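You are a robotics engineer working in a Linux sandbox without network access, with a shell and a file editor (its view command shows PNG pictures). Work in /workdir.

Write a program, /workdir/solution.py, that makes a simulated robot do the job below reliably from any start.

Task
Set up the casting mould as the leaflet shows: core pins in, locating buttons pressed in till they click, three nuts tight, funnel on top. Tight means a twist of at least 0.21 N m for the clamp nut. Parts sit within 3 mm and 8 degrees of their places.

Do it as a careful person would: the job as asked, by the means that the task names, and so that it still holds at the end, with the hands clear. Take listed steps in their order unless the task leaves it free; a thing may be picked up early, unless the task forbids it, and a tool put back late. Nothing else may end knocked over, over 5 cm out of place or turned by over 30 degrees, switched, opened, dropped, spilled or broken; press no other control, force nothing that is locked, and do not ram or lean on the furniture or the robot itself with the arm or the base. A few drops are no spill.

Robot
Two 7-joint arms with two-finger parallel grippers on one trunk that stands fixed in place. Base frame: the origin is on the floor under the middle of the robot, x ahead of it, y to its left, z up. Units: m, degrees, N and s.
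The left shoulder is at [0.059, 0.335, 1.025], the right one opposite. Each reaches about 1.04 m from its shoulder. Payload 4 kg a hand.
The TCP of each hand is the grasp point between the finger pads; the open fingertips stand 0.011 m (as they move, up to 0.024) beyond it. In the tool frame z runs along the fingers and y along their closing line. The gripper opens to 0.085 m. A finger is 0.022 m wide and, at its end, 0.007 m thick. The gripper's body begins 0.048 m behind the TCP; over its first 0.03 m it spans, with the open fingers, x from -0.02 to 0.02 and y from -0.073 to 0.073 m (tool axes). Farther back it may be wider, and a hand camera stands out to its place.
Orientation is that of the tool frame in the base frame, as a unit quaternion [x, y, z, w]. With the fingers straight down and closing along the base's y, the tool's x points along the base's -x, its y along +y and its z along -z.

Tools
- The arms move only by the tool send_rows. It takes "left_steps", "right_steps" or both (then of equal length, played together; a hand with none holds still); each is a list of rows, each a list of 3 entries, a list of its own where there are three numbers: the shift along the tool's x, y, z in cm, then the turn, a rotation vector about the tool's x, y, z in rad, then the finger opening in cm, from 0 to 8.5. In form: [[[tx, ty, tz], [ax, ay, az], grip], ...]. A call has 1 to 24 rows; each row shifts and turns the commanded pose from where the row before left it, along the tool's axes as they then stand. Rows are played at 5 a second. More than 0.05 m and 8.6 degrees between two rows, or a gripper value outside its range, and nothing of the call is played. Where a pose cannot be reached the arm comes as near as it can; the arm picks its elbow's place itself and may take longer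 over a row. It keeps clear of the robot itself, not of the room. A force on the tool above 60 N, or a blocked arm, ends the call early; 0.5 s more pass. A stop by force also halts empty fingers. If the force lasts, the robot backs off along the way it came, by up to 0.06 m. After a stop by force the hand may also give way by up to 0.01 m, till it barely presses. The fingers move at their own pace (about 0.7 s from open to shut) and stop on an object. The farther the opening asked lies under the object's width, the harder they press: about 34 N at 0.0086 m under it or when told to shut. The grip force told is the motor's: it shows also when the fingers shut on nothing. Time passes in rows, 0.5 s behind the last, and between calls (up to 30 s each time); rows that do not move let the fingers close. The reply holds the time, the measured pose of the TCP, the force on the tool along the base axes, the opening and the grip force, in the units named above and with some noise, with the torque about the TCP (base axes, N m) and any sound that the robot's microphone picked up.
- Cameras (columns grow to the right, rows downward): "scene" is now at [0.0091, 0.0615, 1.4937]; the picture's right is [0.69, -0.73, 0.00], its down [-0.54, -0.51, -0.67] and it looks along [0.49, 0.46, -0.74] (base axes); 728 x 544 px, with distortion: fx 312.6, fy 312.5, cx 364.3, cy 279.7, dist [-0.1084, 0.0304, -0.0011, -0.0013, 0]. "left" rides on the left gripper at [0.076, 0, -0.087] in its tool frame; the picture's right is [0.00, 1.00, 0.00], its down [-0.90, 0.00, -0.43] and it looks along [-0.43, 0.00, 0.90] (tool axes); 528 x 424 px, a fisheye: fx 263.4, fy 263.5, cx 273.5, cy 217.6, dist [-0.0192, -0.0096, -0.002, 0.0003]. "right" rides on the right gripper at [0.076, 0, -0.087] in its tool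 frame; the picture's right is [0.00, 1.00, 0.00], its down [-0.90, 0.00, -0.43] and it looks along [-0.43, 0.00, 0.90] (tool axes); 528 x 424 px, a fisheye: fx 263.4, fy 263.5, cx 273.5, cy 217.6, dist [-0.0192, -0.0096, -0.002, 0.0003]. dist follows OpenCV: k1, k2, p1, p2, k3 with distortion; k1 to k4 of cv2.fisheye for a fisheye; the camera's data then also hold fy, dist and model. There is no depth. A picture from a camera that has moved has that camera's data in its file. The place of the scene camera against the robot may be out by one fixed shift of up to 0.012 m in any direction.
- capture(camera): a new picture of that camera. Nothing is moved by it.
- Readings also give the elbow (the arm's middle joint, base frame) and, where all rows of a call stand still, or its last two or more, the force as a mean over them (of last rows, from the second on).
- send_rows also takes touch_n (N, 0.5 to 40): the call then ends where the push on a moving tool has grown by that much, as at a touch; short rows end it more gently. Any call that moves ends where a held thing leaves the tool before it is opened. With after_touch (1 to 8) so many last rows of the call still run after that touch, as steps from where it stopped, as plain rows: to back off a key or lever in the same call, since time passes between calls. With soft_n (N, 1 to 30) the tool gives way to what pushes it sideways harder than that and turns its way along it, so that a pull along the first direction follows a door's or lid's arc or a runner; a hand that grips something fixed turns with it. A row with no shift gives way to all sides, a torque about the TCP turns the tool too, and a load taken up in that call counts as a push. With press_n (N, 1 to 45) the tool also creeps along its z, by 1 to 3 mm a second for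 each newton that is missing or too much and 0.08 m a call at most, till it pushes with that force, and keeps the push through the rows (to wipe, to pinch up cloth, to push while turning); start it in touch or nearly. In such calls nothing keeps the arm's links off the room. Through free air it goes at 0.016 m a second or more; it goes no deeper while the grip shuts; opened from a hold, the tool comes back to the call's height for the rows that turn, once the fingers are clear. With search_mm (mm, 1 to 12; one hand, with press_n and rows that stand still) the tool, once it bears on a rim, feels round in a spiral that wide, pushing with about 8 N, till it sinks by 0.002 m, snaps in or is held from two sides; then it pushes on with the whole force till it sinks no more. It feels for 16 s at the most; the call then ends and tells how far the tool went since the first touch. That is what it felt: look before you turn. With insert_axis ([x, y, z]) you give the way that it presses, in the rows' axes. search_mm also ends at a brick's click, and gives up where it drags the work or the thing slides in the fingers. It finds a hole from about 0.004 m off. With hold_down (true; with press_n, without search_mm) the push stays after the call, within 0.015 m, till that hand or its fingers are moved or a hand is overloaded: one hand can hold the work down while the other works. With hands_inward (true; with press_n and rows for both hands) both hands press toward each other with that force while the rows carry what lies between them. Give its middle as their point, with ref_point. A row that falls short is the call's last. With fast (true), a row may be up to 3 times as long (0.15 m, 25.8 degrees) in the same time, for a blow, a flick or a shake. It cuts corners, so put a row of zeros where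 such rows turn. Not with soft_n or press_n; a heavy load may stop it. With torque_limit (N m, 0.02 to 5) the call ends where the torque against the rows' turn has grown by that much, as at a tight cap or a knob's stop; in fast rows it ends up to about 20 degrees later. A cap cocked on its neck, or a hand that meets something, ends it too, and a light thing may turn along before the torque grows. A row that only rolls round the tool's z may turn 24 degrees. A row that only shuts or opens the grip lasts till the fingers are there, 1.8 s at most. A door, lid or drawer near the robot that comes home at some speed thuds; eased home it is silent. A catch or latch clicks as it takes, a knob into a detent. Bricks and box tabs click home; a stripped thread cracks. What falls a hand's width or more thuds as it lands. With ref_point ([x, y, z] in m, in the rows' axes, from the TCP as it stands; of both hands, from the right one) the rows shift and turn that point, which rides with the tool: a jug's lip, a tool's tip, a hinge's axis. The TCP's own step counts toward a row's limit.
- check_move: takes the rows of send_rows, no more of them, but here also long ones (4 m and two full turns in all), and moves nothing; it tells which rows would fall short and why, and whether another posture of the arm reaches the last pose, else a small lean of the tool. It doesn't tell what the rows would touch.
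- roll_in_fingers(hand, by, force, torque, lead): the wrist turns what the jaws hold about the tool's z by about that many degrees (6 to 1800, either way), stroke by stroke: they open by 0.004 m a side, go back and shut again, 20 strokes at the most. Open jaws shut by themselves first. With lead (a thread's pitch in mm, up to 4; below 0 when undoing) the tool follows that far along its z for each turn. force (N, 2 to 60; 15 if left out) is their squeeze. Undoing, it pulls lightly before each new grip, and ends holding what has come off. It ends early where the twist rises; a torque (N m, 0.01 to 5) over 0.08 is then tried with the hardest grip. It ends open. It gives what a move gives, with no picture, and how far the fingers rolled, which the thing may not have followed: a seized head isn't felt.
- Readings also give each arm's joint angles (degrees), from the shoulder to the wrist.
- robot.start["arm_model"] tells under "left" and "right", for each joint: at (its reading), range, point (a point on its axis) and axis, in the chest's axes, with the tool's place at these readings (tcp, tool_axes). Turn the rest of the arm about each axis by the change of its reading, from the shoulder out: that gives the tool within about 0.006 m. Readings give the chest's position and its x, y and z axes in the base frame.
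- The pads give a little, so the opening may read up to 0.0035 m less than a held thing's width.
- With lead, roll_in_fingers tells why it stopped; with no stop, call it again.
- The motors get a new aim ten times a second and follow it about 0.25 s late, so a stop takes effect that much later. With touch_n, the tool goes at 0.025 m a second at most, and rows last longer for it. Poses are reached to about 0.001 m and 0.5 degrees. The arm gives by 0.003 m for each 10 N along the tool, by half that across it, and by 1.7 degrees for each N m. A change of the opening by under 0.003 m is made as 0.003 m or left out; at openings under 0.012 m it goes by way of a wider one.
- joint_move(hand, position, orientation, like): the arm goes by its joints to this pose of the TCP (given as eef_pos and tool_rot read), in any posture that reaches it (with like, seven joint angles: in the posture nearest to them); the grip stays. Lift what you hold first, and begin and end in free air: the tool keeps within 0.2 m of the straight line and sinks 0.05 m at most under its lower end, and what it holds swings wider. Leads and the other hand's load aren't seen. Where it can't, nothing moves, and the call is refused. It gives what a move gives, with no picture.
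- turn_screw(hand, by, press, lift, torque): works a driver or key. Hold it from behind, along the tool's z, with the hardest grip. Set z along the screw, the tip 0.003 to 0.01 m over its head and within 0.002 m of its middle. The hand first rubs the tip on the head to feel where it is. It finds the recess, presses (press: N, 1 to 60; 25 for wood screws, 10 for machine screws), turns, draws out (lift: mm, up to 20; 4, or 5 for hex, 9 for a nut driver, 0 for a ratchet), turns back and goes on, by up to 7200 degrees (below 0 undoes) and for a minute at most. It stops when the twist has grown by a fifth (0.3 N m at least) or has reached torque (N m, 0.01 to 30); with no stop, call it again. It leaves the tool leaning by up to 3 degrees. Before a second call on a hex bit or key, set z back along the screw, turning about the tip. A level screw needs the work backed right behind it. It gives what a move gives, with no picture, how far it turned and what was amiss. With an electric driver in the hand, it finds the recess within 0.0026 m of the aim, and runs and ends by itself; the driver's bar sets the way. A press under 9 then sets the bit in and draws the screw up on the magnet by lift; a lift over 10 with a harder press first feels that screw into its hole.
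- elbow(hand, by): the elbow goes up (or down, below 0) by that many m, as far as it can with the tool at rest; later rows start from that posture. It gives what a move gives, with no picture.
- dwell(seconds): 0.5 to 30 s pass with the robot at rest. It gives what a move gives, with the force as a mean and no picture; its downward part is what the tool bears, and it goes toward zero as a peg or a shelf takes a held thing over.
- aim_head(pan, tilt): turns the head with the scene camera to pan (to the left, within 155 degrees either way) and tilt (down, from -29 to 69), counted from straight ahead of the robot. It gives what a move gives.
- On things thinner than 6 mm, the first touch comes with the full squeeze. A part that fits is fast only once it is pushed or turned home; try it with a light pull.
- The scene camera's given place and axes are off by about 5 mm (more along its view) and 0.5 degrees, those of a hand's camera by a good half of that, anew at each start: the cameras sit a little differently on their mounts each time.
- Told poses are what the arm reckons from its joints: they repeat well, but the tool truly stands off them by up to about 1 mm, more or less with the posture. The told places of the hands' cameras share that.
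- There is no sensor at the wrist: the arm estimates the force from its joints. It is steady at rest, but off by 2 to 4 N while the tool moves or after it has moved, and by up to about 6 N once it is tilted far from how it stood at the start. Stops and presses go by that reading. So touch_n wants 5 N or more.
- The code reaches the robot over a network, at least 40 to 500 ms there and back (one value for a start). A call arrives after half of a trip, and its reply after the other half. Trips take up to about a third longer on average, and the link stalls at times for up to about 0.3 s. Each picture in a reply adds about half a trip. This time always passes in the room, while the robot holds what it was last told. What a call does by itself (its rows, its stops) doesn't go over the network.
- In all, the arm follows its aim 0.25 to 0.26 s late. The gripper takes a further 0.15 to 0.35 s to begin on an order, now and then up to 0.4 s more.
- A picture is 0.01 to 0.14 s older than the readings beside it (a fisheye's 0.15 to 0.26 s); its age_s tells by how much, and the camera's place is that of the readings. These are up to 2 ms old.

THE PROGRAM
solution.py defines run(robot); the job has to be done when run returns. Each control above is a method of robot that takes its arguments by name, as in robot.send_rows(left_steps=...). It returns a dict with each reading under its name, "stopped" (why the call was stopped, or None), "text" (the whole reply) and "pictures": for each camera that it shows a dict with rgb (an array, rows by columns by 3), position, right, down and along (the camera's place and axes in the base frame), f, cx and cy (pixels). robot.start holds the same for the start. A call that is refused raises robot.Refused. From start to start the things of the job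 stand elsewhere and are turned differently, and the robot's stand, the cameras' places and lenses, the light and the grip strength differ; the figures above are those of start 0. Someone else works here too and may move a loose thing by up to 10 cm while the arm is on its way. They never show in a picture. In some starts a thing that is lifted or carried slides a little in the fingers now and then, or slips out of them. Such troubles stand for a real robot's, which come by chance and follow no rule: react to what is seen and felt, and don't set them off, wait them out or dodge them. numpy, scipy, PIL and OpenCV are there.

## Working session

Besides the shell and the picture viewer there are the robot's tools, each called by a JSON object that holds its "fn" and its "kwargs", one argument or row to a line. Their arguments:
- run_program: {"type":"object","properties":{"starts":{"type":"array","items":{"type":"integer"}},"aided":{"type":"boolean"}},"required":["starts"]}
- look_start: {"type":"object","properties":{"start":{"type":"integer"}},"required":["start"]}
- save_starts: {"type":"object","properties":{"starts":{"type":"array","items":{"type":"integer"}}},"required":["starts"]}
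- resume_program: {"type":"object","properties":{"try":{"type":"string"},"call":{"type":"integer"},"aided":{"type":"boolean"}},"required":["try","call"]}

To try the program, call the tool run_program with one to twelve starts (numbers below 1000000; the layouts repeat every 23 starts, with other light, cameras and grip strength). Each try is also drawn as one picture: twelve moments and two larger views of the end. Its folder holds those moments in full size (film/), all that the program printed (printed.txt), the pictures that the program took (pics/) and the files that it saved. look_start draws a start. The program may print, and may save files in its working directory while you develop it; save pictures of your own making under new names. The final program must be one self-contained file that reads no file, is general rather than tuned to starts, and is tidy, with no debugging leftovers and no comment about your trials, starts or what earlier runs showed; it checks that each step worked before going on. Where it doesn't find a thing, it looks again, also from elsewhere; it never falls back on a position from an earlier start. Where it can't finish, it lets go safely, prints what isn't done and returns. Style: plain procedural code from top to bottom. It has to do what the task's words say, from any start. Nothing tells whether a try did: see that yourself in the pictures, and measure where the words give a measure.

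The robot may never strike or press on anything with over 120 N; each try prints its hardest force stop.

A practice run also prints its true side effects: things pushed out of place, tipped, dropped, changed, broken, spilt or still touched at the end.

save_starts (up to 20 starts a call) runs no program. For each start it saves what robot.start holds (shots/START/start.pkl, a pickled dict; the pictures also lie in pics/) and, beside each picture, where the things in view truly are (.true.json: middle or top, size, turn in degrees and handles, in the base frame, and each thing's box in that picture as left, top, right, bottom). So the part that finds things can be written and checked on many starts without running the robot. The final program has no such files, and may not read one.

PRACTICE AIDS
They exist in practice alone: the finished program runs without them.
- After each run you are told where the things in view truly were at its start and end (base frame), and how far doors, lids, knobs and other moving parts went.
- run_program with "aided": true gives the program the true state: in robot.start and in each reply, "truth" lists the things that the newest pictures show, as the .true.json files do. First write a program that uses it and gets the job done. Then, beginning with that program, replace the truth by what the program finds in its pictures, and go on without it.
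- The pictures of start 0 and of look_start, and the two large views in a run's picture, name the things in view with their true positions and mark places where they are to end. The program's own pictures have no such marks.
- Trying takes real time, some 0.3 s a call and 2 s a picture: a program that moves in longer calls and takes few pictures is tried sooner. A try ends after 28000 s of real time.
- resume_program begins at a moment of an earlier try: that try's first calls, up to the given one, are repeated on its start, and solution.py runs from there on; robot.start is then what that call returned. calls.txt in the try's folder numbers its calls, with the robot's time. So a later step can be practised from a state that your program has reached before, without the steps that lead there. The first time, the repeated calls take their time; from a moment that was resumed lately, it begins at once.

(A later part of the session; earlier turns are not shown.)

```bash
cd /workdir; cat src/65_fit* src/70_find*
```

```text
# ---------------------------------------------------------------- fitting shapes to pictures

FAR = (16, 12, 8, 6, 4, 3, 2, 1.5, 1.5)  # shrinking search ranges in pixels, for a part that may be well off


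def channel(view, name):
    """An image in which a part of that colour is brighter than what lies around it."""
    if name not in view.channels:
        red, green, blue = np.moveaxis(blur(view.rgb, 0.6), 2, 0)
        light = (red + green + blue) / 3
        yellow = ((red + green) / 2 - blue) / (light + 0.3)
        level = np.log(light + 0.1)
        view.channels[name] = {"red": red - (green + blue) / 2, "blue": blue - red, "yellow": yellow,
                               "light": level, "dark": -level, "sharp": blur(level, 0.7) - blur(level, 2.5)}[name]
    return view.channels[name]


def lathe_outline(piece, camera, creases):
    """Points and outward normals along the outline of a turned piece, all in the part's frame."""
    camera = camera - piece.at
    radius, height = piece.profile.T
    slope = unit(np.c_[np.diff(height), -np.diff(radius)])

    def rim(k, angles):
        out = heading(angles)
        facing = [(slope[j, 0] * (out @ camera - radius[k]) + slope[j, 1] * (camera[2] - height[k])) for j in (k - 1, k)]
        normals = [slope[j, 0] * out + slope[j, 1] * UP for j in (k - 1, k)]
        seen = np.maximum(*facing) > 0 if creases and slope[k - 1] @ slope[k] < 0.2 else facing[0] * facing[1] < 0
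        normal = np.cross(np.cross(UP, out), radius[k] * out + height[k] * UP - camera)
        normal *= np.sign((normal * (normals[0] + normals[1])).sum(1))[:, None]
        return np.c_[radius[k] * out + height[k] * UP, unit(normal)][seen]

    spacing = 0.0012 if radius.max() < 0.01 else 0.0025
    found = [rim(k, np.arange(0, 360, np.degrees(spacing / radius[k]))) for k in range(1, len(radius) - 1)]
    for k in range(1, len(radius) - 2):
        cosine = (radius[k] - slope[k, 1] * (camera[2] - height[k]) / slope[k, 0]) / np.hypot(*camera[:2])
        count = int(gap(piece.profile[k], piece.profile[k + 1]) / spacing)
        steps = piece.profile[k] + np.outer((np.arange(count) + 0.5) / max(count, 1), piece.profile[k + 1] - piece.profile[k])
        for side in (-1, 1) if abs(cosine) < 1 else ():
            out = heading(bearing(camera) + side * np.degrees(np.arccos(cosine)))
            found.append(np.c_[steps[:, :1] * out + steps[:, 1:] * UP, np.tile(slope[k, 0] * out + slope[k, 1] * UP, (count, 1))])
    found = np.vstack(found)
    return found[:, :3] + piece.at, found[:, 3:]


def overlaps(piece, points, camera, beyond):
    """Which of the lines of sight pass through the piece, on their way to the points or up to that far beyond."""
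    sight = unit(points - camera)
    centre = piece.at + piece.profile[:, 1].mean() * UP
    size = np.hypot(piece.profile[:, 0].max(), np.ptp(piece.profile[:, 1]) / 2)
    along = (sight @ (centre - camera))[:, None] + np.linspace(-size, size, 41)
    probes = camera + sight[:, None] * along[..., None] - piece.at
    allowed = np.interp(probes[..., 2], piece.profile[1:-1, 1], piece.profile[1:-1, 0], left=-1, right=-1)
    within = along < np.linalg.norm(points - camera, axis=1, keepdims=True) + beyond
    return (within & (np.hypot(probes[..., 0], probes[..., 1]) < allowed + 0.0003)).any(1)


def squashing(view, points):
    """The way that the points of a rubber part go as the fingers squash it."""
    position, axes = view.tool
    return np.outer((position - points) @ axes[:, 1], axes[:, 1])


def outline(thing, view, solids=()):
    """The part's visible edges: points, their pixels, outward directions in the picture, signs of contrast."""
    form, position = thing.shape, eye(view)[0]
    camera = (position - thing.position) @ thing.axes
    walls = form.walls
    seen = ((camera[:2] - walls[:, :2]) * walls[:, 4:6]).sum(1) > 0
    points = np.c_[walls[:, :2], np.where(seen, walls[:, 2], walls[:, 3])]
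    out = np.c_[walls[:, 4:6], np.zeros(len(walls))]
    normals = unit(np.cross(np.cross(UP, out), points - camera))
    normals *= np.sign((normals * out).sum(1))[:, None]
    edges = [np.c_[points, normals, walls[:, 6]]]
    for piece in form.pieces:
        points, normals = lathe_outline(piece, camera, form.sign == 0)
        free = np.ones(len(points), bool)
        for other in form.pieces:
            if other is not piece and gap(other.at, piece.at) < 0.001:
                free &= ~overlaps(other, points, camera, form.sign)
        edges.append(np.c_[points, normals, np.full(len(points), form.sign)][free])
    edges = np.vstack(edges)
    points, normals = edges[:, :3] @ thing.axes.T + thing.position, edges[:, 3:6] @ thing.axes.T
    points += thing.squash * squashing(view, points)
    pixels = project(view, points)
    shown = sample(view.usable, pixels[None], cv2.INTER_NEAREST)[0] > 0
    near = [solid for solid in solids if gap(solid, thing.position) < 0.2 and solid[6] > points[:, 2].min()]
    if near:
        probes = points[:, None] + unit(position - points)[:, None] * np.arange(0.003, 0.1, 0.004)[:, None]
        shown &= distances(probes.reshape(-1, 3), near).reshape(len(points), -1).min(1) > 0.0007
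    directions = unit(project(view, points + 0.0005 * normals) - pixels)
    return Record(points=points[shown], pixels=pixels[shown], directions=directions[shown], signs=edges[shown, 6],
                  share=shown.mean())


def edge_strength(view, thing, edges, pixels):
    """How sharply the part's colour ends at the pixels (any number of sets of them, in rows)."""
    image = channel(view, thing.shape.channel)

    def drop(directions):
        return sample(image, pixels - 0.7 * directions) - sample(image, pixels + 0.7 * directions)

    across = drop(edges.directions)
    if (edges.signs == 0).any():
        across = np.where(edges.signs == 0, np.abs(across) - np.abs(drop(edges.directions[:, ::-1] * [1, -1])), across)
    return across * np.where(edges.signs < 0, -1, 1) / thing.shape.contrast


def moved(thing, shift, rotvec=(0, 0, 0), about=None):
    """A copy, shifted and turned about its middle or another point."""
    turn, centre = turn_by(rotvec), middle(thing) if about is None else about
    copy = Record(**vars(thing))
    copy.position, copy.axes = centre + shift + turn @ (thing.position - centre), turn @ thing.axes
    return copy


def search(thing, views, reach, step, turns=(0,), solids=()):
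    """The best place for the part among level shifts within reach and the given turns.

    Its score tells how much of the outline lies on edges; the views may disagree by a step.
    """
    grid = level_grid([step / 2, step / 2], 0, reach + step / 2, step)
    shifts, best = grid.reshape(-1, 3), None
    for turn in turns:
        trial = moved(thing, 0, np.radians(turn) * UP)
        total, count = np.zeros(grid.shape[:2]), 20
        for view in views:
            edges = outline(trial, view, solids)
            if len(edges.points):
                slide = [(project(view, edges.points + 0.001 * axis) - edges.pixels) / 0.001 for axis in np.eye(3)[:2]]
                pixels = edges.pixels + shifts[:, :1, None] * slide[0] + shifts[:, 1:2, None] * slide[1]
                scores = np.tanh(edge_strength(view, trial, edges, pixels)).sum(1).reshape(total.shape)
                total += (scores + cv2.dilate(scores, np.ones((3, 3)))) / 2
                count += len(edges.points)
        if best is None or total.max() / count > best.score:
            best = moved(trial, shifts[total.argmax()])
            best.score = total.max() / count
    return best


def refine(thing, views, freedom, solids=(), frame=np.eye(3), ranges=(4, 3, 2, 1.5, 1.5)):
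    """Fits the part to the edges near it.

    freedom: how far it may shift along the frame's axes, turn about them and, if given, be squashed by the fingers.
    """
    freedom = np.maximum(np.r_[freedom[:3], np.radians(freedom[3:6]), sum(freedom[6:])], 1e-7)
    so_far = np.zeros(7)
    for reach in ranges:
        offsets = np.arange(-reach - 0.5, reach + 0.6, 0.5)
        rows, misses, weights = [], [], []
        for view in views:
            edges = outline(thing, view, solids)
            if len(edges.points) < 5:
                continue
            strength = edge_strength(view, thing, edges, edges.pixels + offsets[:, None, None] * edges.directions)
            best = 1 + (strength * np.exp(-0.5 * (offsets[:, None] / reach) ** 2))[1:-1].argmax(0)
            around = [strength[best + k, np.arange(len(best))] for k in (-1, 0, 1)]
            misses.append(offsets[best] + 0.5 * peak(*around))
            weights.append(np.clip(around[1], 0, 1) ** 2 * (around[1] >= np.maximum(around[0], around[2])))
            pull = np.stack([((project(view, edges.points + 1e-4 * axis) - edges.pixels) * edges.directions).sum(1)
                             for axis in np.eye(3)], 1) / 1e-4
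            rows.append(np.c_[pull @ frame, np.cross(edges.points - middle(thing), pull) @ frame,
                              (pull * squashing(view, edges.points)).sum(1)])
        if not rows:
            break
        rows, misses, weights, step = np.vstack(rows), np.concatenate(misses), np.concatenate(weights), np.zeros(7)
        for _ in range(4):
            trust = weights / (1 + ((misses - rows @ step) / (0.3 * reach)) ** 2)
            step = np.linalg.solve(rows.T @ (rows * trust[:, None]) + np.diag(freedom ** -2),
                                   rows.T @ (trust * misses) - so_far * freedom ** -2)
        so_far += step
        thing = moved(thing, frame @ step[:3], frame @ step[3:6])
        thing.squash += step[6]
    scored = moved(thing, 0)
    scored.score = search(thing, views, 0.0004, 0.0004, solids=solids).score
    return scored


# ---------------------------------------------------------------- finding things

def ramp(value, low, high):
    return np.clip((value - low) / (high - low), 0, 1)


def colour_likeness(kind, colours):
    """How much each pixel has the part's colour, from 0 to 1."""
    red, green, blue = np.moveaxis(np.maximum(colours, 0.02), -1, 0)
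    light, warmth, yellowness = (red + green + blue) / 3, 1 - green / red, 1 - blue / green
    if kind == "lower":
        return ramp(warmth, 0.35, 0.48)
    if kind == "upper":
        return ramp(light, 0.6, 0.45) * ramp(np.maximum(abs(warmth), abs(yellowness)), 0.35, 0.25)
    if kind == "plate":
        return ramp(1 - red / blue, 0.3, 0.5)
    if kind == "rack":
        return ramp(warmth, 0.1, 0.17) * ramp(warmth, 0.44, 0.36) * ramp(yellowness, 0.12, 0.22) * ramp(yellowness, 0.62, 0.5)
    if kind == "funnel":
        return ramp(yellowness, 0.04, 0.09) * ramp(yellowness, 0.38, 0.28) * ramp(warmth, 0.16, 0.1)
    if kind in ("nut", "pin"):
        return ramp(yellowness, 0.38, 0.55) * ramp(warmth, 0.5, 0.4)
    return ramp(np.maximum(abs(warmth), abs(yellowness)), 0.2, 0.12) * ramp(light, 0.55, 0.7)


def solids_of(thing):
    """Upright solids that enclose the part."""
    form, at, z = thing.shape, thing.position, thing.position[2]
    if lying(thing):
        centres = at + np.outer([0.25, 0.7], form.height * thing.axes[:, 2])
        return [post(centre, form.radius, centre[2] + form.radius) for centre in centres]
    if thing.kind == "table":
        return [post(at, form.radius, z + TABLE_TOP)] + [post(stud, 0.0045, z + STUD_TOP) for stud in stud_places(thing)]
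    if thing.kind == "rack":
        return [block(at, yaw_of(thing), 0.066, 0.036, z + RACK_TOP)]
    if thing.kind == "plate":
        return ([post(at + 0.0246 * heading(a), 0.0066, z + PLATE) for a in range(0, 360, 20)]
                + [block(at + 0.05 * heading(a), a, 0.025, 0.011, z + PLATE) for a in yaw_of(thing) + THIRDS])
    return [post(at, form.radius, middle(thing)[2] + form.height / 2)]


def stud_places(table):
    return table.position + STUD_CIRCLE * heading(yaw_of(table) + THIRDS)


def solids_among(things):
    return [solid for thing in things for solid in solids_of(thing)]


def floors():
    """The levels that a part can rest on, each with the things whose tops form it; first the bench."""
    hosts = [thing for thing in W.things if thing.shape.period and thing.kind != "table"]
    return [(W.top, None)] + [(host.position[2] + host.shape.height, host) for host in hosts]


def over(host, points, margin):
    """Which points lie over the host, or over the bench if there is none, or no more than margin beside it."""
    if host is None:
        return on_bench(points, -margin)
    return distances(points.reshape(-1, 3) * [1, 1, 0], solids_of(host)).reshape(points.shape[:-1]) < margin


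def uncovered(view, things, floor):
    """The pixels that show neither the hand nor a thing that stands higher than the floor."""
    free = view.usable.copy()
    out = heading(np.arange(0, 360, 15))
    for x, y, yaw, length, breadth, radius, top in solids_among(things):
        if top > floor + 0.002:
            rim = (np.sign(out) * [length, breadth, 0] + (radius + 0.002) * out) @ turn_z(yaw).T + [x, y, 0]
            pixels = project(view, np.vstack([rim + floor * UP, rim + (top + 0.001) * UP]))
            cv2.fillConvexPoly(free, cv2.convexHull(pixels.round().astype(np.int32)), 0)
    return free


def local_mean(values, weights, kernel):
    total = cv2.filter2D(weights.astype(np.float32), -1, kernel, borderType=cv2.BORDER_CONSTANT)
    inside = cv2.filter2D((values * weights).astype(np.float32), -1, kernel, borderType=cv2.BORDER_CONSTANT)
    return inside / np.maximum(total, 0.3 * kernel.sum())


def ring_kernel(inner, outer, step):
    offsets = step * np.arange(-int(outer / step), int(outer / step) + 1)
    radius = np.hypot(offsets, offsets[:, None])
    return ((radius >= inner) & (radius <= outer)).astype(np.float32)


def bend(image, step):
    """The three second derivatives of an image at the scale of a button's highlight."""
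    down, right = np.gradient(blur(image, 0.0022 / step))
    return np.array([np.gradient(right, axis=1), *np.gradient(down)]) * (0.0022 / step) ** 2


def likeness_map(kind, views, grid, step, known, floor):
    """How much the part's look is seen around each cell of the grid.

    A button is told by its highlight, the table by its lack of grain, everything else by its colour.
    """
    total, count = 0.0, np.zeros(grid.shape[:2])
    for view in views:
        pixels = project(view, grid)
        colours = sample(view.rgb, pixels, cv2.INTER_CUBIC)
        shown = sample(uncovered(view, known, floor), pixels, cv2.INTER_NEAREST) > 0
        shown &= cv2.erode(sample(view.usable, pixels, cv2.INTER_NEAREST), np.ones((9, 9))) > 0
        likeness = colour_likeness(kind, blur(colours, 0.7))
        if kind == "button":
            likeness = bend(np.log(np.maximum(colours.min(2), 0.5)), step)
        elif kind == "table" and (shown & on_bench(grid)).any():
            light = np.log(np.maximum(colours.mean(2), 0.05))
            detail = np.abs(blur(light, 0.001 / step) - blur(light * shown, 0.004 / step) / (blur(shown, 0.004 / step) + 1e-3))
            detail = blur(detail * shown, 0.004 / step) / (blur(shown, 0.004 / step) + 0.01)
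            likeness *= ramp(detail / (np.median(detail[shown & on_bench(grid)]) + 1e-6), 0.9, 0.5)
        weight = shown * (0.3 / np.linalg.norm(grid - eye(view)[0], axis=2)) ** 4
        total, count = total + likeness * weight, count + weight
    if kind == "button":
        xx, yy, xy = total / (count + 0.2)
        return -4 * (xx + yy) - 5.6 * np.hypot((xx - yy) / 2, xy)
    likeness, shown = total / np.maximum(count, 1e-6), count > 0
    inner, outer = {"plate": (0.019, 0.029), "rack": (0, 0.06), "funnel": (0, 0.025), "pin": (0, 0.005),
                    "nut": (0, 0.014)}.get(kind, (0, 0.075))
    inside = local_mean(likeness, shown, ring_kernel(inner, outer, step))
    around = local_mean(likeness, shown, ring_kernel(outer + 0.006, outer + 0.014, step))
    return inside - 0.5 * around - (kind == "plate") * local_mean(likeness, shown, ring_kernel(0, 0.012, step))


def candidates(kind, views, centre, reach, known, count):
    """The likeliest places for a part of the kind within reach of the centre, each with its likeness."""
    form, found = SHAPES[kind], []
    step = 0.002 if form.radius > 0.02 else 0.0012
    level = {"pin": 0.011, "button": 0.007, "funnel": 0.035}.get(kind, form.height)
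    for floor, host in floors()[:1] if form.period else floors():
        spot, half = (centre, reach) if host is None else (host.position, host.shape.radius)
        grid = level_grid(spot, floor + level, half + form.radius + 0.02, step)
        likeness = likeness_map(kind, views, grid, step, known, floor)
        likeness[~over(host, grid, 0.002) | (np.linalg.norm(grid[..., :2] - centre[:2], axis=2) > reach)] = 0
        for _ in range(count):
            cell = np.unravel_index(likeness.argmax(), likeness.shape)
            found.append((grid[cell] - level * UP, float(likeness[cell])))
            likeness[np.linalg.norm(grid - grid[cell], axis=2) < max(1.8 * form.radius, 0.016)] = 0
    return sorted(found, key=lambda item: -item[1])[:count]


def resting_poses(thing, known):
    """The ways in which the part can rest at about its place, each with the turns worth trying."""
    form, place = thing.shape, middle(thing)
    if form.period:
        level = part(thing.kind, np.r_[place[:2], thing.position[2] if thing.seated else W.top], turn_z(yaw_of(thing)))
        return [(level, np.arange(-form.period / 2, form.period / 2, 3))]
    poses = []
    for floor, host in floors():
        if host is None or over(host, place, 0.005):
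            spot = np.r_[place[:2], floor]
            poses.append((part(thing.kind, spot), (0,)))
            if small(thing):
                if host:
                    poses.append((part(thing.kind, spot - SUNK[thing.kind] * UP), (0,)))
                beside = known and host is None and distances(spot[None], solids_among(known))[0] < 0.012
                for pitch in (0, -28, 28) if beside else (0,):
                    axes = turn_y(90 + pitch)
                    centre = spot + (form.radius + 0.0001 * abs(pitch)) * UP
                    poses.append((part(thing.kind, centre - axes[:, 2] * form.height / 2, axes), range(0, 360, 10)))
    return poses


def fit(thing, views, reach, known):
    """Fits a part at rest to the pictures, from a rough place. Its lead tells by how much other poses fit worse."""
    form, hiding = thing.shape, solids_among(known)
    step = max(reach / 12, 0.0006 if small(thing) else 0.001)
    trials = [search(pose, views, reach, step, (turn,), hiding) for pose, turns in resting_poses(thing, known) for turn in turns]
    for trial in trials:
        trial.score -= 0.04 * propped(trial)
    best = max(trials, key=lambda trial: trial.score)
    rivals = [trial.score for trial in trials if trial.axes[:, 2] @ best.axes[:, 2] < 0.5]
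    found = refine(best, views, freedom_at_rest(best), hiding)
    found.lead = best.score - max(rivals + [0])
    return found


def propped(thing):
    return 0.1 < abs(thing.axes[2, 2]) < 0.9


def freedom_at_rest(thing):
    if propped(thing):
        return [0.003, 0.003, 0.002, 8, 8, 8]
    return [0.004, 0.004, 0, 0, 0, 8 * (lying(thing) or thing.shape.period > 0)]


def convincing(thing):
    return thing.score > (0.25 if thing.shape.sign == 0 else 0.5 if ring(thing) else 0.35)


def spot_parts(kind, views, centre, reach, known):
    """The parts of the kind that the pictures seem to show within reach of the centre, the likeliest first."""
    found = []
    count = {"button": 9, "pin": 5, "nut": 4}.get(kind, 1)
    for place, likeness in candidates(kind, views, centre, reach, known, count):
        if likeness > 0.35:
            nearest = sorted(views, key=lambda view: np.linalg.norm(eye(view)[0] - place))
            thing = part(kind, place)
            showing = [view for view in nearest if outline(thing, view).share > 0.5][:3 if small(thing) else 6]
            thing = fit(thing, showing, 0.012 if thing.shape.radius > 0.02 else 0.006, known)
            thing.likeness = thing.score + 0.12 * likeness
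            if thing.score > 0.15:
                found.append(thing)
    found.sort(key=lambda thing: -thing.likeness)
    return [thing for k, thing in enumerate(found) if all(gap(middle(thing), middle(other)) > 0.01 for other in found[:k])]


def on_bench(points, margin=0.0):
    """Which points lie over the open part of the bench top, at least margin from its edge and the leaflet."""
    if W.bench is None:
        return np.ones(points.shape[:-1], bool)
    local = (points - W.bench.centre) @ turn_z(W.bench.yaw)
    inside = (np.abs(local[..., :2]) < W.bench.half - margin).all(-1)
    left, right, foot = W.bench.leaflet
    return inside & ~((local[..., 0] > left - margin) & (local[..., 0] < right + margin) & (local[..., 1] > foot - margin))


def find_leaflet(views, yaw):
    """The middle of the leaflet's foot, a long bright edge on the far side that runs the way the rack does."""
    step = 0.002
    grid = level_grid([0, 0], 0, 0.62, step) @ turn_z(yaw).T + np.r_[W.middle[:2], W.top]
    total, count = np.zeros((2, *grid.shape[:2]))
    for view in views:
        colours, shown = from_above(view, grid)
        light = np.log(np.maximum(blur(colours.min(2), 1), 0.7))
        shown = np.roll(shown, -2, 0) & np.roll(shown, 2, 0)
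        total, count = total + shown * np.tanh((np.roll(light, -2, 0) - np.roll(light, 2, 0)) / 0.25), count + shown
    edge = cv2.blur((total / np.maximum(count, 1) - 0.1 * (count > 0)).astype(np.float32), (int(LEAFLET_WIDTH / step), 3))
    edge[:len(edge) // 2] = 0
    if edge.max() < 0.2:
        raise Trouble("the leaflet is not seen")
    return grid[np.unravel_index(edge.argmax(), edge.shape)]


def find_bench(views, foot, yaw):
    """The bench top's rectangle, from where the views agree on its grain."""
    step = 0.0015
    grid = level_grid(W.middle, W.top, 0.62, step)
    slopes, count = np.zeros((2, *grid.shape[:2]), np.float32), np.zeros(grid.shape[:2], np.float32)
    agree, pairs = np.zeros((3, *grid.shape[:2]), np.float32), count.copy()
    for view in views:
        pattern, plain = grain(view, grid, step)
        slope = np.array(np.gradient(pattern)) * plain
        agree += [slope[0] * slopes[0], slope[1] * slopes[1], (slope[0] * slopes[1] + slope[1] * slopes[0]) / 2]
        pairs, slopes, count = pairs + count * plain, slopes + slope, count + plain
    xx, yy, xy = [blur(term, 5) / (blur(pairs, 5) + 0.2) for term in agree]
    mean, spread = (xx + yy) / 2, np.hypot((xx - yy) / 2, xy)
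    speckled = mean - spread
    typical = np.percentile(speckled[np.linalg.norm(grid - W.middle, axis=2) < 0.2], 80)
    granite = (speckled > 0.12 * typical) & (speckled > 0.2 * mean) & (pairs > 0)
    granite = cv2.morphologyEx(granite.astype(np.uint8), cv2.MORPH_OPEN, ring_kernel(0, 0.008, step).astype(np.uint8))
    joined = largest(cv2.dilate(granite, ring_kernel(0, 0.03, step).astype(np.uint8))) & (granite > 0)
    low, high = np.percentile(grid[joined] @ turn_z(yaw), [0.1, 99.9], axis=0)
    high[1] = max(high[1], foot @ heading(yaw + 90) + LEAFLET_DEPTH)
    centre = turn_z(yaw) @ (low + high) / 2
    along, back, _ = (foot - centre) @ turn_z(yaw)
    W.bench = Record(centre=centre, yaw=yaw, half=(high - low)[:2] / 2,
                     leaflet=(along - LEAFLET_WIDTH / 2, along + LEAFLET_WIDTH / 2, back))


def largest(mask):
    count, labels, stats, _ = cv2.connectedComponentsWithStats(mask.astype(np.uint8))
    if count < 2:
        raise Trouble("the bench or the leaflet is not seen")
    return labels == 1 + stats[1:, cv2.CC_STAT_AREA].argmax()


def furniture():
    """The bench, the leaning leaflet, and a wall taken to stand behind each edge that faces away from the robot."""
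    if W.bench is None:
        return [block(W.middle, 0, 3, 3, W.top + LEAFLET_HEIGHT)]
    bench, axes = W.bench, turn_z(W.bench.yaw)
    solids = [block(W.middle, 0, 3, 3, W.top)]
    left, right, foot = bench.leaflet
    for k in range(12):
        depth = 0.2 - LEAFLET_DEPTH * k / 12
        centre = bench.centre + axes @ [(left + right) / 2, foot + 0.2 - depth / 2, 0]
        solids.append(block(centre, bench.yaw, (right - left) / 2, depth / 2, W.top + LEAFLET_HEIGHT * (k + 1) / 12))
    for side in range(4):
        out, reach = heading(bench.yaw + 90 * side), bench.half[side % 2]
        if bench.centre @ out + reach > 0:
            solids.append(block(bench.centre + (reach + 0.525) * out, bench.yaw + 90 * side, 0.5, 2, 3))
    return solids


def solids(*skip):
    """All that the hands must keep clear of; until the parts are found, a layer as high as the studs."""
    unknown = [] if W.things else [block(W.middle, 0, 3, 3, W.top + STUD_TOP)]
    return furniture() + unknown + solids_among(others(*skip))


def red_disc(view):
    """Rough place of the lower mould half from its look and its known size, or None."""
    colours = blur(view.rgb, 1)
    colours = colours / np.median(colours[(view.usable > 0) & (np.ptp(colours, axis=2) < 0.3 * colours.max(2))], axis=0)
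    red = (colour_likeness("lower", colours) > 0.5) & (view.usable > 0) & (colours[..., 0] > 0.3)
    red = cv2.morphologyEx(red.astype(np.uint8), cv2.MORPH_CLOSE, np.ones((5, 5)))
    if red.sum() < 400:
        return None
    rim = cv2.convexHull(cv2.findNonZero(largest(red).astype(np.uint8)))[:, 0]
    if cv2.contourArea(rim) < 400 or not cv2.erode(view.usable, np.ones((5, 5)))[rim[:, 1], rim[:, 0]].all():
        return None
    camera = eye(view)[0]
    spots = on_level(view, rim.astype(float), camera[2] - 1) - camera
    centre, sides, _ = cv2.minAreaRect(spots[:, :2].astype(np.float32))
    across = np.ptp(spots @ heading(bearing(centre) + 90))
    if min(sides) < 0.7 * max(sides):
        return None
    return camera + np.r_[centre, -1] * 2 * SHAPES["lower"].radius / across - HALF / 2 * UP
```

```bash
cd /workdir; cat src/75_look* src/80_plan*
```

```text
# ---------------------------------------------------------------- looking

CAMERA = np.array([0.076, 0.0, -0.087])


def balls_of(hand):
    arm = W.arms[hand]
    balls = hand_balls(min(arm.opening, WIDE) if arm.held is None else width(hand))
    return balls if arm.held is None else np.vstack([balls, arm.held.balls])


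def travel(hand, goal):
    """Takes the hand to the pose by a clear way, after the other hand has made room."""
    for other in HANDS:
        if other != hand and gap(measured(other)[0], rest_pose(other)) > 0.05:
            go(other, rest_pose(other))
    go(hand, goal)


def go(hand, goal):
    goal = unwound(hand, goal)
    way = find_way(hand, where(hand), goal, balls_of(hand), solids())
    if way is None:
        raise Trouble("no clear way for the %s hand" % hand)
    stopped = follow(hand, way)
    if stopped or effort(where(hand), goal) > 0.012:
        raise Trouble("the %s hand did not get there: %s" % (hand, stopped or "it fell short"))


def in_sight(pose, target, around):
    camera = pose[:3] + tool_axes(pose) @ CAMERA
    return distances(np.linspace(target, camera, 40)[2:], around).min() > 0.004


def look_poses(hand, target, spot, around, hiding, tilts, prefer):
    """Clear poses that have the target at this spot of the tool frame, the handiest first."""
    here, balls, options = where(hand), balls_of(hand), []
    for yaw, tilt in product(range(0, 360, 15), tilts):
        pose = np.r_[0, 0, 0, yaw, tilt].astype(float)
        pose = unwound(hand, shifted(pose, target - tool_axes(pose) @ spot))
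        strain = posture(hand, pose).strain
        if strain < 0.98:
            options.append((effort(here, pose) + 0.006 * abs(tilt) + max(strain - 0.85, 0) + prefer(pose), pose))
    return (pose for _, pose in sorted(options, key=lambda option: option[0])
            if clearance(hand, pose, balls, around) > 0.012 and in_sight(pose, target, hiding))


def look(hand, target, spot, hiding, earlier=(), tilts=(0, 15, 30, 45, -20)):
    """A picture with the target at about that spot of the tool frame, from another side than the earlier ones."""
    def prefer(pose):
        sight = unit(pose[:3] + tool_axes(pose) @ CAMERA - target)
        return sum(2 * max(0, 0.55 - np.linalg.norm(sight - unit(eye(view)[0] - target))) for view in earlier)

    for farther in (0, 0.015, 0.035, 0.07, 0.14):
        for pose in islice(look_poses(hand, target, spot + farther * UP, solids(), hiding, tilts, prefer), 3):
            if find_way(hand, where(hand), pose, balls_of(hand), solids()):
                travel(hand, pose)
                return balance(capture(hand))
    raise Trouble("the %s hand cannot get a look" % hand)


def look_at(hand, thing, earlier=()):
    """A picture in which the part is as large as can be."""
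    hiding = solids(thing, *[other for other in W.things if other.astray or (other.seated and thing.seated)])
    if small(thing):
        return look(hand, middle(thing) + 0.004 * UP, np.array([0.083, 0, -0.012]), hiding, earlier, (30, 20, 40, 0))
    spot = np.array([0.045, 0, 0.115] if thing.shape.period else [0.04, 0, 0.055])
    return look(hand, middle(thing) + 0.012 * UP, spot, hiding, earlier)


def look_around(place):
    """Two pictures from well above that show all around the place."""
    views = []
    for _ in range(2):
        views.append(look(nearest_hand(place), np.r_[place[:2], W.top + 0.02], np.array([0.05, 0, 0.15]), furniture(), views))
    return views


def nearest_hand(place):
    return min(W.hands, key=lambda hand: gap(W.arms[hand].shoulder, place))


def scan():
    """Pictures of every stretch of the bench, from other sides than in the scan before."""
    bench, views = W.bench, []
    cells = np.array([[x * (1 if y else -1), y, 0] for y in (-1, 0, 1) for x in (-1, 0, 1)]) * np.r_[bench.half - 0.09, 0]
    spots = [spot for spot in cells @ turn_z(bench.yaw).T + bench.centre if on_bench(spot)]
    for hand, spot in product(W.hands[::-1], spots):
        if gap(W.arms[hand].shoulder, spot) < 0.08 + gap(W.arms[nearest_hand(spot)].shoulder, spot):
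            with suppress(Trouble):
                views.append(look(hand, spot + 0.01 * UP, np.array([0.04, 0, 0.17]), furniture(), W.scanned))
    W.scanned = views
    return views


def overview(hand):
    """Pictures of the whole bench from above the leaflet's height."""
    shoulder = W.arms[hand].shoulder
    ahead, side = bearing(W.middle - shoulder), 1 if hand == "right" else -1
    poses = []
    for turn, tilt, back in ((35, 25, 0), (90, 10, 0.05), (270, 10, 0.05), (325, 25, 0)):
        place = shoulder + (np.clip(gap(W.middle, shoulder), 0.42, 0.5) - back) * heading(ahead)
        poses.append(unwound(hand, np.r_[place[:2], W.top + LEAFLET_HEIGHT + 0.055, ahead + side * turn, tilt]))
    views = []
    for pose in poses if effort(where(hand), poses[0]) < effort(where(hand), poses[-1]) else poses[::-1]:
        travel(hand, pose)
        views.append(capture(hand))
    return views


def find_station():
    """Where the job stands, by the red mould half as the head camera sees it."""
    pan, tilt = W.robot.start["head pan, tilt"]
    for turn, nod in ((0, 0), (30, 0), (-30, 0), (0, -15), (70, 0), (-70, 0), (110, 0), (-110, 0)):
        call("aim_head", pan=float(np.clip(pan + turn, -150, 150)), tilt=tilt + nod)
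        place = red_disc(make_view(W.robot.capture(camera="scene")["pictures"]["scene"]))
        if place is not None and 0.5 < place[2] < 1.1 and gap(place, [0, 0]) < 1.1:
            return place
    raise Trouble("the mould is not in sight")


def find_rack(views):
    found = spot_parts("rack", views, W.middle, 0.35, [])
    if not found:
        raise Trouble("the rack is not seen")
    return found[0]


def take_stock(views):
    """Finds all the loose parts anew; guesses beyond the number needed are kept as spares."""
    W.things, W.spares = mould() + those("rack"), []
    for kind in ("lower", "upper", "plate", "table", "funnel", "nut", "pin", "button"):
        wanted = STEPS.get(kind, 1) - len(those(kind))
        found = spot_parts(kind, views, W.bench.centre, 0.45, W.things) if wanted else []
        W.things, W.spares = W.things + found[:wanted], W.spares + found[wanted:]


def confirm(thing):
    """Fixes the place of a part by close pictures and lists it among the things. Tells whether it is there."""
    hand, views = nearest_hand(thing.position), []
    W.things.append(thing)
    with suppress(Trouble):
        for _ in range(3):
            views.append(look_at(hand, thing, views))
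            if len(views) > small(thing):
                found = fit(thing, views, 0.006 if small(thing) else 0.012, others(thing))
                if convincing(found) and (found.lead > 0.06 or len(views) == 3):
                    update(thing, found)
                    return True
                if len(views) == 2 and not convincing(found):
                    break
    W.things = others(thing)
    return False


def seek(thing):
    """The part, or one like it near where it was last known to be, with its place freshly fixed; or None."""
    if not thing.astray:
        W.things = others(thing)
        if confirm(thing):
            return thing
    views = look_around(thing.position)
    W.things = others(thing)
    return next(filter(confirm, spot_parts(thing.kind, views, thing.position, 0.14, W.things)[:2]), None)


def fetch(kind):
    """A loose part of the kind whose place is exactly known; one that has been worked on comes first."""
    loose = [thing for thing in those(kind) if not thing.seated]
    for thing in sorted(loose, key=lambda thing: (not thing.astray, thing.failures, not thing.handled, -thing.score)):
        found = seek(thing)
        if found:
            return found
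    for spare in [spare for spare in W.spares if spare.kind == kind]:
        W.spares = [other for other in W.spares if other is not spare]
        if confirm(spare):
            return spare
    take_stock(scan())
    raise Trouble("no loose %s was where it had been seen" % kind)


def update(thing, fitted):
    """Gives the thing its new place; the parts of the mould move as one."""
    turn, origin = turn_z(yaw_of(fitted) - yaw_of(thing)), thing.position
    for member in mould() if thing.seated else ():
        member.position, member.axes = fitted.position + turn @ (member.position - origin), turn @ member.axes
    thing.position, thing.axes, thing.score, thing.squash = fitted.position.copy(), fitted.axes, fitted.score, fitted.squash


# ---------------------------------------------------------------- planning a pick and place

PAD = 0.011  # half the width of a finger
HOVER = 0.035
# The lowest and the highest level that the pads take, the radius of the hole for one finger, the outer radius.
GRIPS = {"lower": (0.006, HALF, 0.0175, 0.075), "upper": (0.004, HALF, 0.0175, 0.075),
         "plate": (0.0015, PLATE, 0.0182, 0.031), "funnel": (0.024, 0.046, 0, 0.027), "nut": (0.003, 0.014, 0, 0.015),
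         "pin": (0.0115, 0.0185, 0, 0.006), "button": (0.0095, 0.016, 0, 0.0065)}
TILTS = (0, 10, -10, 20, -20, 30, -30, 40, -40, -50, -60)


def seat_of(kind, index=0):
    """A part of that kind as it sits in the finished mould."""
    table = the("table")
    circle, first = {"pin": (PIN_CIRCLE, 60), "button": (BUTTON_CIRCLE, 0), "nut": (STUD_CIRCLE, 0)}.get(kind, (0, 0))
    level = {"lower": 0, "plate": 2 * HALF, "nut": 2 * HALF + PLATE, "funnel": 2 * HALF + PLATE}.get(kind, HALF)
    place = circle * heading(yaw_of(table) + first + 120 * index) + (TABLE_TOP + level - SUNK.get(kind, 0)) * UP
    seat = part(kind, table.position + place, table.axes)
    seat.seated = True
    return seat


def guide_length(seat):
    """How far above its seat a part meets its hole or the studs."""
    return SUNK.get(seat.kind) or W.top + STUD_TOP - seat.position[2]


def with_tip_at(tip, yaw, tilt, opening):
    pose = np.r_[tip, yaw, tilt]
    return shifted(pose, -tip_reach(opening) * tool_axes(pose)[:, 2])


def grasp_upright(thing, turn, tilt, side, along):
    """The hand's pose on an upright part, and the part's width there.

    A ring is taken by its wall on that side of its hole, or the plate by an arm that far along.
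    """
    low, high, hole, radius = GRIPS[thing.kind]
    if along:
        hole, radius = 0, 0.011
    yaw, sine, cosine = turn + yaw_of(thing) * (thing.shape.period > 0), np.sin(np.radians(abs(tilt))), np.cos(np.radians(tilt))
    level = low + PAD * sine
    ahead = ((high - level) * sine / cosine + PAD / cosine - PAD * cosine) / 2
    inner = np.sqrt(max(hole ** 2 - (ahead + PAD * cosine) ** 2, 0)) if hole else -radius
    offset = turn_z(yaw) @ [along + np.sign(tilt) * ahead, side * (radius + inner) / 2, level]
    return with_tip_at(thing.position + offset, yaw, tilt, radius - inner), radius - inner


def grasp_lying(thing, turn, tilt, side, along):
    """Like grasp_upright, for a lying pin or button; turn counts from the way its shank points.

    With side set, the fingers lean towards the shank and leave its end free to stand on.
    """
    form, yaw = thing.shape, turn + bearing(-thing.axes[:, 2])
    sine, cosine = np.sin(np.radians(abs(tilt))), np.cos(np.radians(tilt))
    if side:
        along = np.sign(tilt) * (form.height / 2 - 0.0018 - PAD * cosine)
    skew = abs(np.sin(np.radians(turn)))
    breadth = 2 * form.radius + (form.height - 2 * form.radius) * np.sqrt(skew)
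    tip = np.r_[middle(thing)[:2], underside(thing) + 0.001 + PAD * sine] + along * heading(yaw)
    return with_tip_at(tip, yaw, tilt, breadth), breadth


def grasp(thing, choice):
    return (grasp_lying if lying(thing) else grasp_upright)(thing, *choice)


def body_balls(thing):
    """The part as balls [x, y, z, radius] in its own frame."""
    form = thing.shape
    if small(thing):
        return np.array([[0, 0, 0.004, 0.004], [0, 0, 0.012, form.radius], [0, 0, form.height - 0.0065, form.radius]])
    size = min(form.height / 2, 0.012)
    return np.array([[*(r * heading(a))[:2], z, size] for z in {size, form.height - size}
                     for r in np.arange(form.radius - size, 0, -2.5 * size)
                     for a in np.linspace(0, 360, int(3.5 * r / size) + 3, endpoint=False)])


def underside(thing):
    balls = body_balls(thing)
    return thing.position[2] + (balls[:, :3] @ thing.axes[2] - balls[:, 3]).min()


def in_hand(thing, position, axes):
    """The part as it lies in the frame of a tool at that place."""
    held = Record(thing=thing, position=(thing.position - position) @ axes, axes=axes.T @ thing.axes)
    balls = body_balls(thing)
    held.balls = np.c_[balls[:, :3] @ held.axes.T + held.position, balls[:, 3]]
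    return held


def as_held(held, position, axes):
    """A copy of the held part where a tool at that place has it."""
    thing = moved(held.thing, 0)
    thing.position, thing.axes = position + axes @ held.position, axes @ held.axes
    return thing


def upright_pose(held, place, yaw, part_yaw=None):
    """The hand's pose, at about that yaw, that has the held part upright at the place."""
    pose = np.r_[0, 0, 0, yaw, np.degrees(np.arctan2(-held.axes[0, 2], -held.axes[2, 2]))]
    if part_yaw is not None:
        pose[3] += wrap(part_yaw - bearing(tool_axes(pose) @ held.axes[:, 0]), 120)
    return shifted(pose, place - tool_axes(pose) @ held.position)


def seating_pose(held, seat, yaw):
    return upright_pose(held, seat.position, yaw, yaw_of(seat) if seat.shape.period else None)


def laying_pose(grip, place, yaw):
    """The hand's pose that lays a part on the bench at the place just as it lay before."""
    pose = np.r_[0, 0, 0, yaw, grip.pose[4]]
    thing = as_held(grip.held, pose[:3], tool_axes(pose))
    return shifted(pose, place - np.r_[middle(thing)[:2], underside(thing)])


def rating(hand, pose, opening, rise, around):
    """How awkward it is to come down from rise above to the pose with that opening; inf if it cannot be done."""
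    strain = posture(hand, pose).strain
    if strain < 0.98:
        strain = max(strain, posture(hand, shifted(pose, rise * UP)).strain)
    if strain >= 0.98:
        return np.inf
    balls = hand_balls(opening)
    over_bench = ((balls[48:, :3] @ tool_axes(pose)[2] + pose[2]) - balls[48:, 3]).min() - W.top
    room = clearance(hand, pose, balls, around)
    if room < 0.0005 or over_bench < 0.003:
        return np.inf
    return 4 * max(strain - 0.88, 0) + 100 * max(0.006 - room, 0) + 10 * max(0.025 - room, 0)


def choices(thing):
    """The grasps worth trying on the part, as (turn, tilt, side, along), each with how much worse it holds."""
    if lying(thing):
        leans = () if propped(thing) else (20, 25, 30, 60, 70)
        return ([((turn, lean * sign, 1, 0), 0.005 * abs(lean - 30)) for turn, sign in ((0, 1), (180, -1)) for lean in leans]
                + [((turn, tilt, 0, along), 0.02 * abs(tilt) + 0.015 * abs(wrap(turn, 180)) + 100 * abs(along))
                   for turn in range(0, 360, 15) for tilt in (0, 15, -15, -30, -45) for along in (0, -0.006, 0.006)])
    if not thing.shape.period:
        return [((turn, tilt, 0, 0), 0.02 * abs(tilt)) for turn in range(0, 360, 15) for tilt in TILTS]
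    skews, tilts = ((0,), (0,)) if thing.kind == "plate" else ((0, -10, 10, -20, 20), TILTS)
    found = [((third + 60 + skew - 90 * side, tilt, side, 0), 0.02 * abs(tilt) + 0.002 * abs(skew))
             for third, skew, side, tilt in product(THIRDS, skews, (-1, 1), tilts)]
    if thing.kind == "plate":
        found += [((third + turn, tilt, 0, along), 0.6 + 0.02 * abs(tilt))
                  for third, (turn, along), tilt in product(THIRDS, ((0, 0.045), (180, -0.045)), TILTS)]
    return found


def grips(thing):
    """All the grips that a hand can take on the part, the handiest first; after a failure, some are left out."""
    around, found = solids(thing, *beneath(thing))[1:], []
    for (choice, cost), hand in product(choices(thing), W.hands):
        grip = Record(hand=hand, choice=choice)
        grip.pose, grip.width = grasp(thing, choice)
        grip.opening = min(grip.width + (0.01 if small(thing) else 0.014), WIDE)
        grip.cost = cost + rating(hand, grip.pose, grip.opening, HOVER, around) + 0.3 * thing.failures * W.chance.random()
        if np.isfinite(grip.cost):
            grip.held = in_hand(thing, grip.pose[:3], tool_axes(grip.pose))
            found.append(grip)
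    return sorted(found, key=lambda grip: grip.cost)


def beneath(thing):
    """The things that the part rests on or in."""
    level = underside(thing) + SUNK.get(thing.kind, 0) * (not lying(thing))
    return [host for host in others(thing) if host.shape.period and host.kind != "table" and thing.position[2] > W.top + 0.003
            and over(host, middle(thing), 0.003) and host.position[2] + host.shape.height < level + 0.002]


def cheapest(goal, usable, targets, cost_of):
    """The cheapest move of all grips and their (place, yaw) targets, trying no more grips than needed; or None."""
    best = Record(cost=np.inf)
    for grip in usable:
        for place, yaw in targets(grip) if grip.cost < best.cost else ():
            cost = grip.cost + cost_of(grip, place, yaw)
            if cost < best.cost:
                best = Record(goal=goal, grip=grip, place=place, yaw=yaw, cost=cost)
    return best if np.isfinite(best.cost) else None


def around_seat(seat, *skip):
    """What a hand at the seat must keep clear of: all but the rings below it and the stud that it sits on."""
    studs_beside = [post(stud, 0.0045, W.top + STUD_TOP) for stud in stud_places(the("table")) if gap(stud, seat.position) > 0.01]
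    return solids(*skip, *[thing for thing in mould() if thing.shape.period])[1:] + studs_beside


def plan_to_seat(thing, seat, usable):
    around, rated = around_seat(seat, thing), {}

    def cost_of(grip, place, yaw):
        turn, *rest = grip.choice
        key = (grip.hand, yaw, turn % 120 if seat.shape.period else 0, *rest)
        if key not in rated:
            rated[key] = rating(grip.hand, seating_pose(grip.held, seat, yaw), grip.opening, guide_length(seat) + 0.02, around)
        return rated[key]

    targets = [(seat.position, yaw) for yaw in range(0, 360, seat.shape.period or 15)]
    limit = {"plate": 10, "nut": 30, "funnel": 40}.get(thing.kind, 20)
    return cheapest("seat", [grip for grip in usable if abs(grip.pose[4]) <= limit], lambda grip: targets, cost_of)


def free_spots(thing, hand):
    """Roomy and handy places on the bench for the part, well apart, each with its cost."""
    spots = level_grid(W.bench.centre, W.top, 0.45, 0.015).reshape(-1, 3)
    spots = spots[on_bench(spots, max(thing.shape.radius, 0.035))]
    room = distances(spots, solids()[1:]) - thing.shape.radius
    far = [np.linalg.norm((spots - W.arms[h].shoulder)[:, :2], axis=1) for h in (nearest_hand(the("table").position), hand)]
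    edge = sum(~on_bench(spots, margin) for margin in (0.05, 0.065, 0.08))
    cost = (15 * np.maximum(0.045 - room, 0) + 15 * np.maximum(far[0] - 0.62, 0) + 2 * np.maximum(far[1] - 0.62, 0)
            + 0.15 * edge + 0.3 * np.linalg.norm(spots - thing.position, axis=1))
    cost[room < 0.006] = np.inf
    found = {}
    while len(found) < 14 and np.isfinite(cost.min()):
        spot = spots[cost.argmin()]
        found[tuple(spot)] = cost.min()
        cost[np.linalg.norm(spots - spot, axis=1) < 0.035] = np.inf
    return found


def plan_to_bench(goal, thing, usable):
    """The best way to "stand" or "lay" the part where it is handier, or None."""
    around, rated = solids(thing)[1:], {}
    spots = {hand: free_spots(thing, hand) for hand in W.hands}

    def cost_of(grip, place, yaw):
        turn, *rest = grip.choice
        key = (grip.hand, place, yaw, turn * lying(thing), *rest)
        if key not in rated:
            pose = upright_pose(grip.held, place, yaw) if goal == "stand" else laying_pose(grip, place, yaw)
            rated[key] = spots[grip.hand][place] + rating(grip.hand, pose, grip.opening, HOVER, around)
            if goal == "lay" and np.isfinite(rated[key]):
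                laid = as_held(grip.held, pose[:3], tool_axes(pose))
                next_grasp = grasp_lying(laid, 0, 30, 1, 0)[0]
                rated[key] += min(2, rating(nearest_hand(the("table").position), next_grasp, 0.023, HOVER, around))
        return rated[key]

    return cheapest(goal, usable, lambda grip: product(spots[grip.hand], range(0, 360, 20)), cost_of)


def plan(thing, seat):
    """The next move of the part: to its seat if that can be done, else upright or at least into the open; or None."""
    usable = grips(thing)
    if not lying(thing):
        return plan_to_seat(thing, seat, usable) or plan_to_bench("stand", thing, usable)
    return (plan_to_bench("stand", thing, [grip for grip in usable if grip.choice[2]])
            or plan_to_bench("lay", thing, [grip for grip in usable if not grip.choice[2]][:12]))
```

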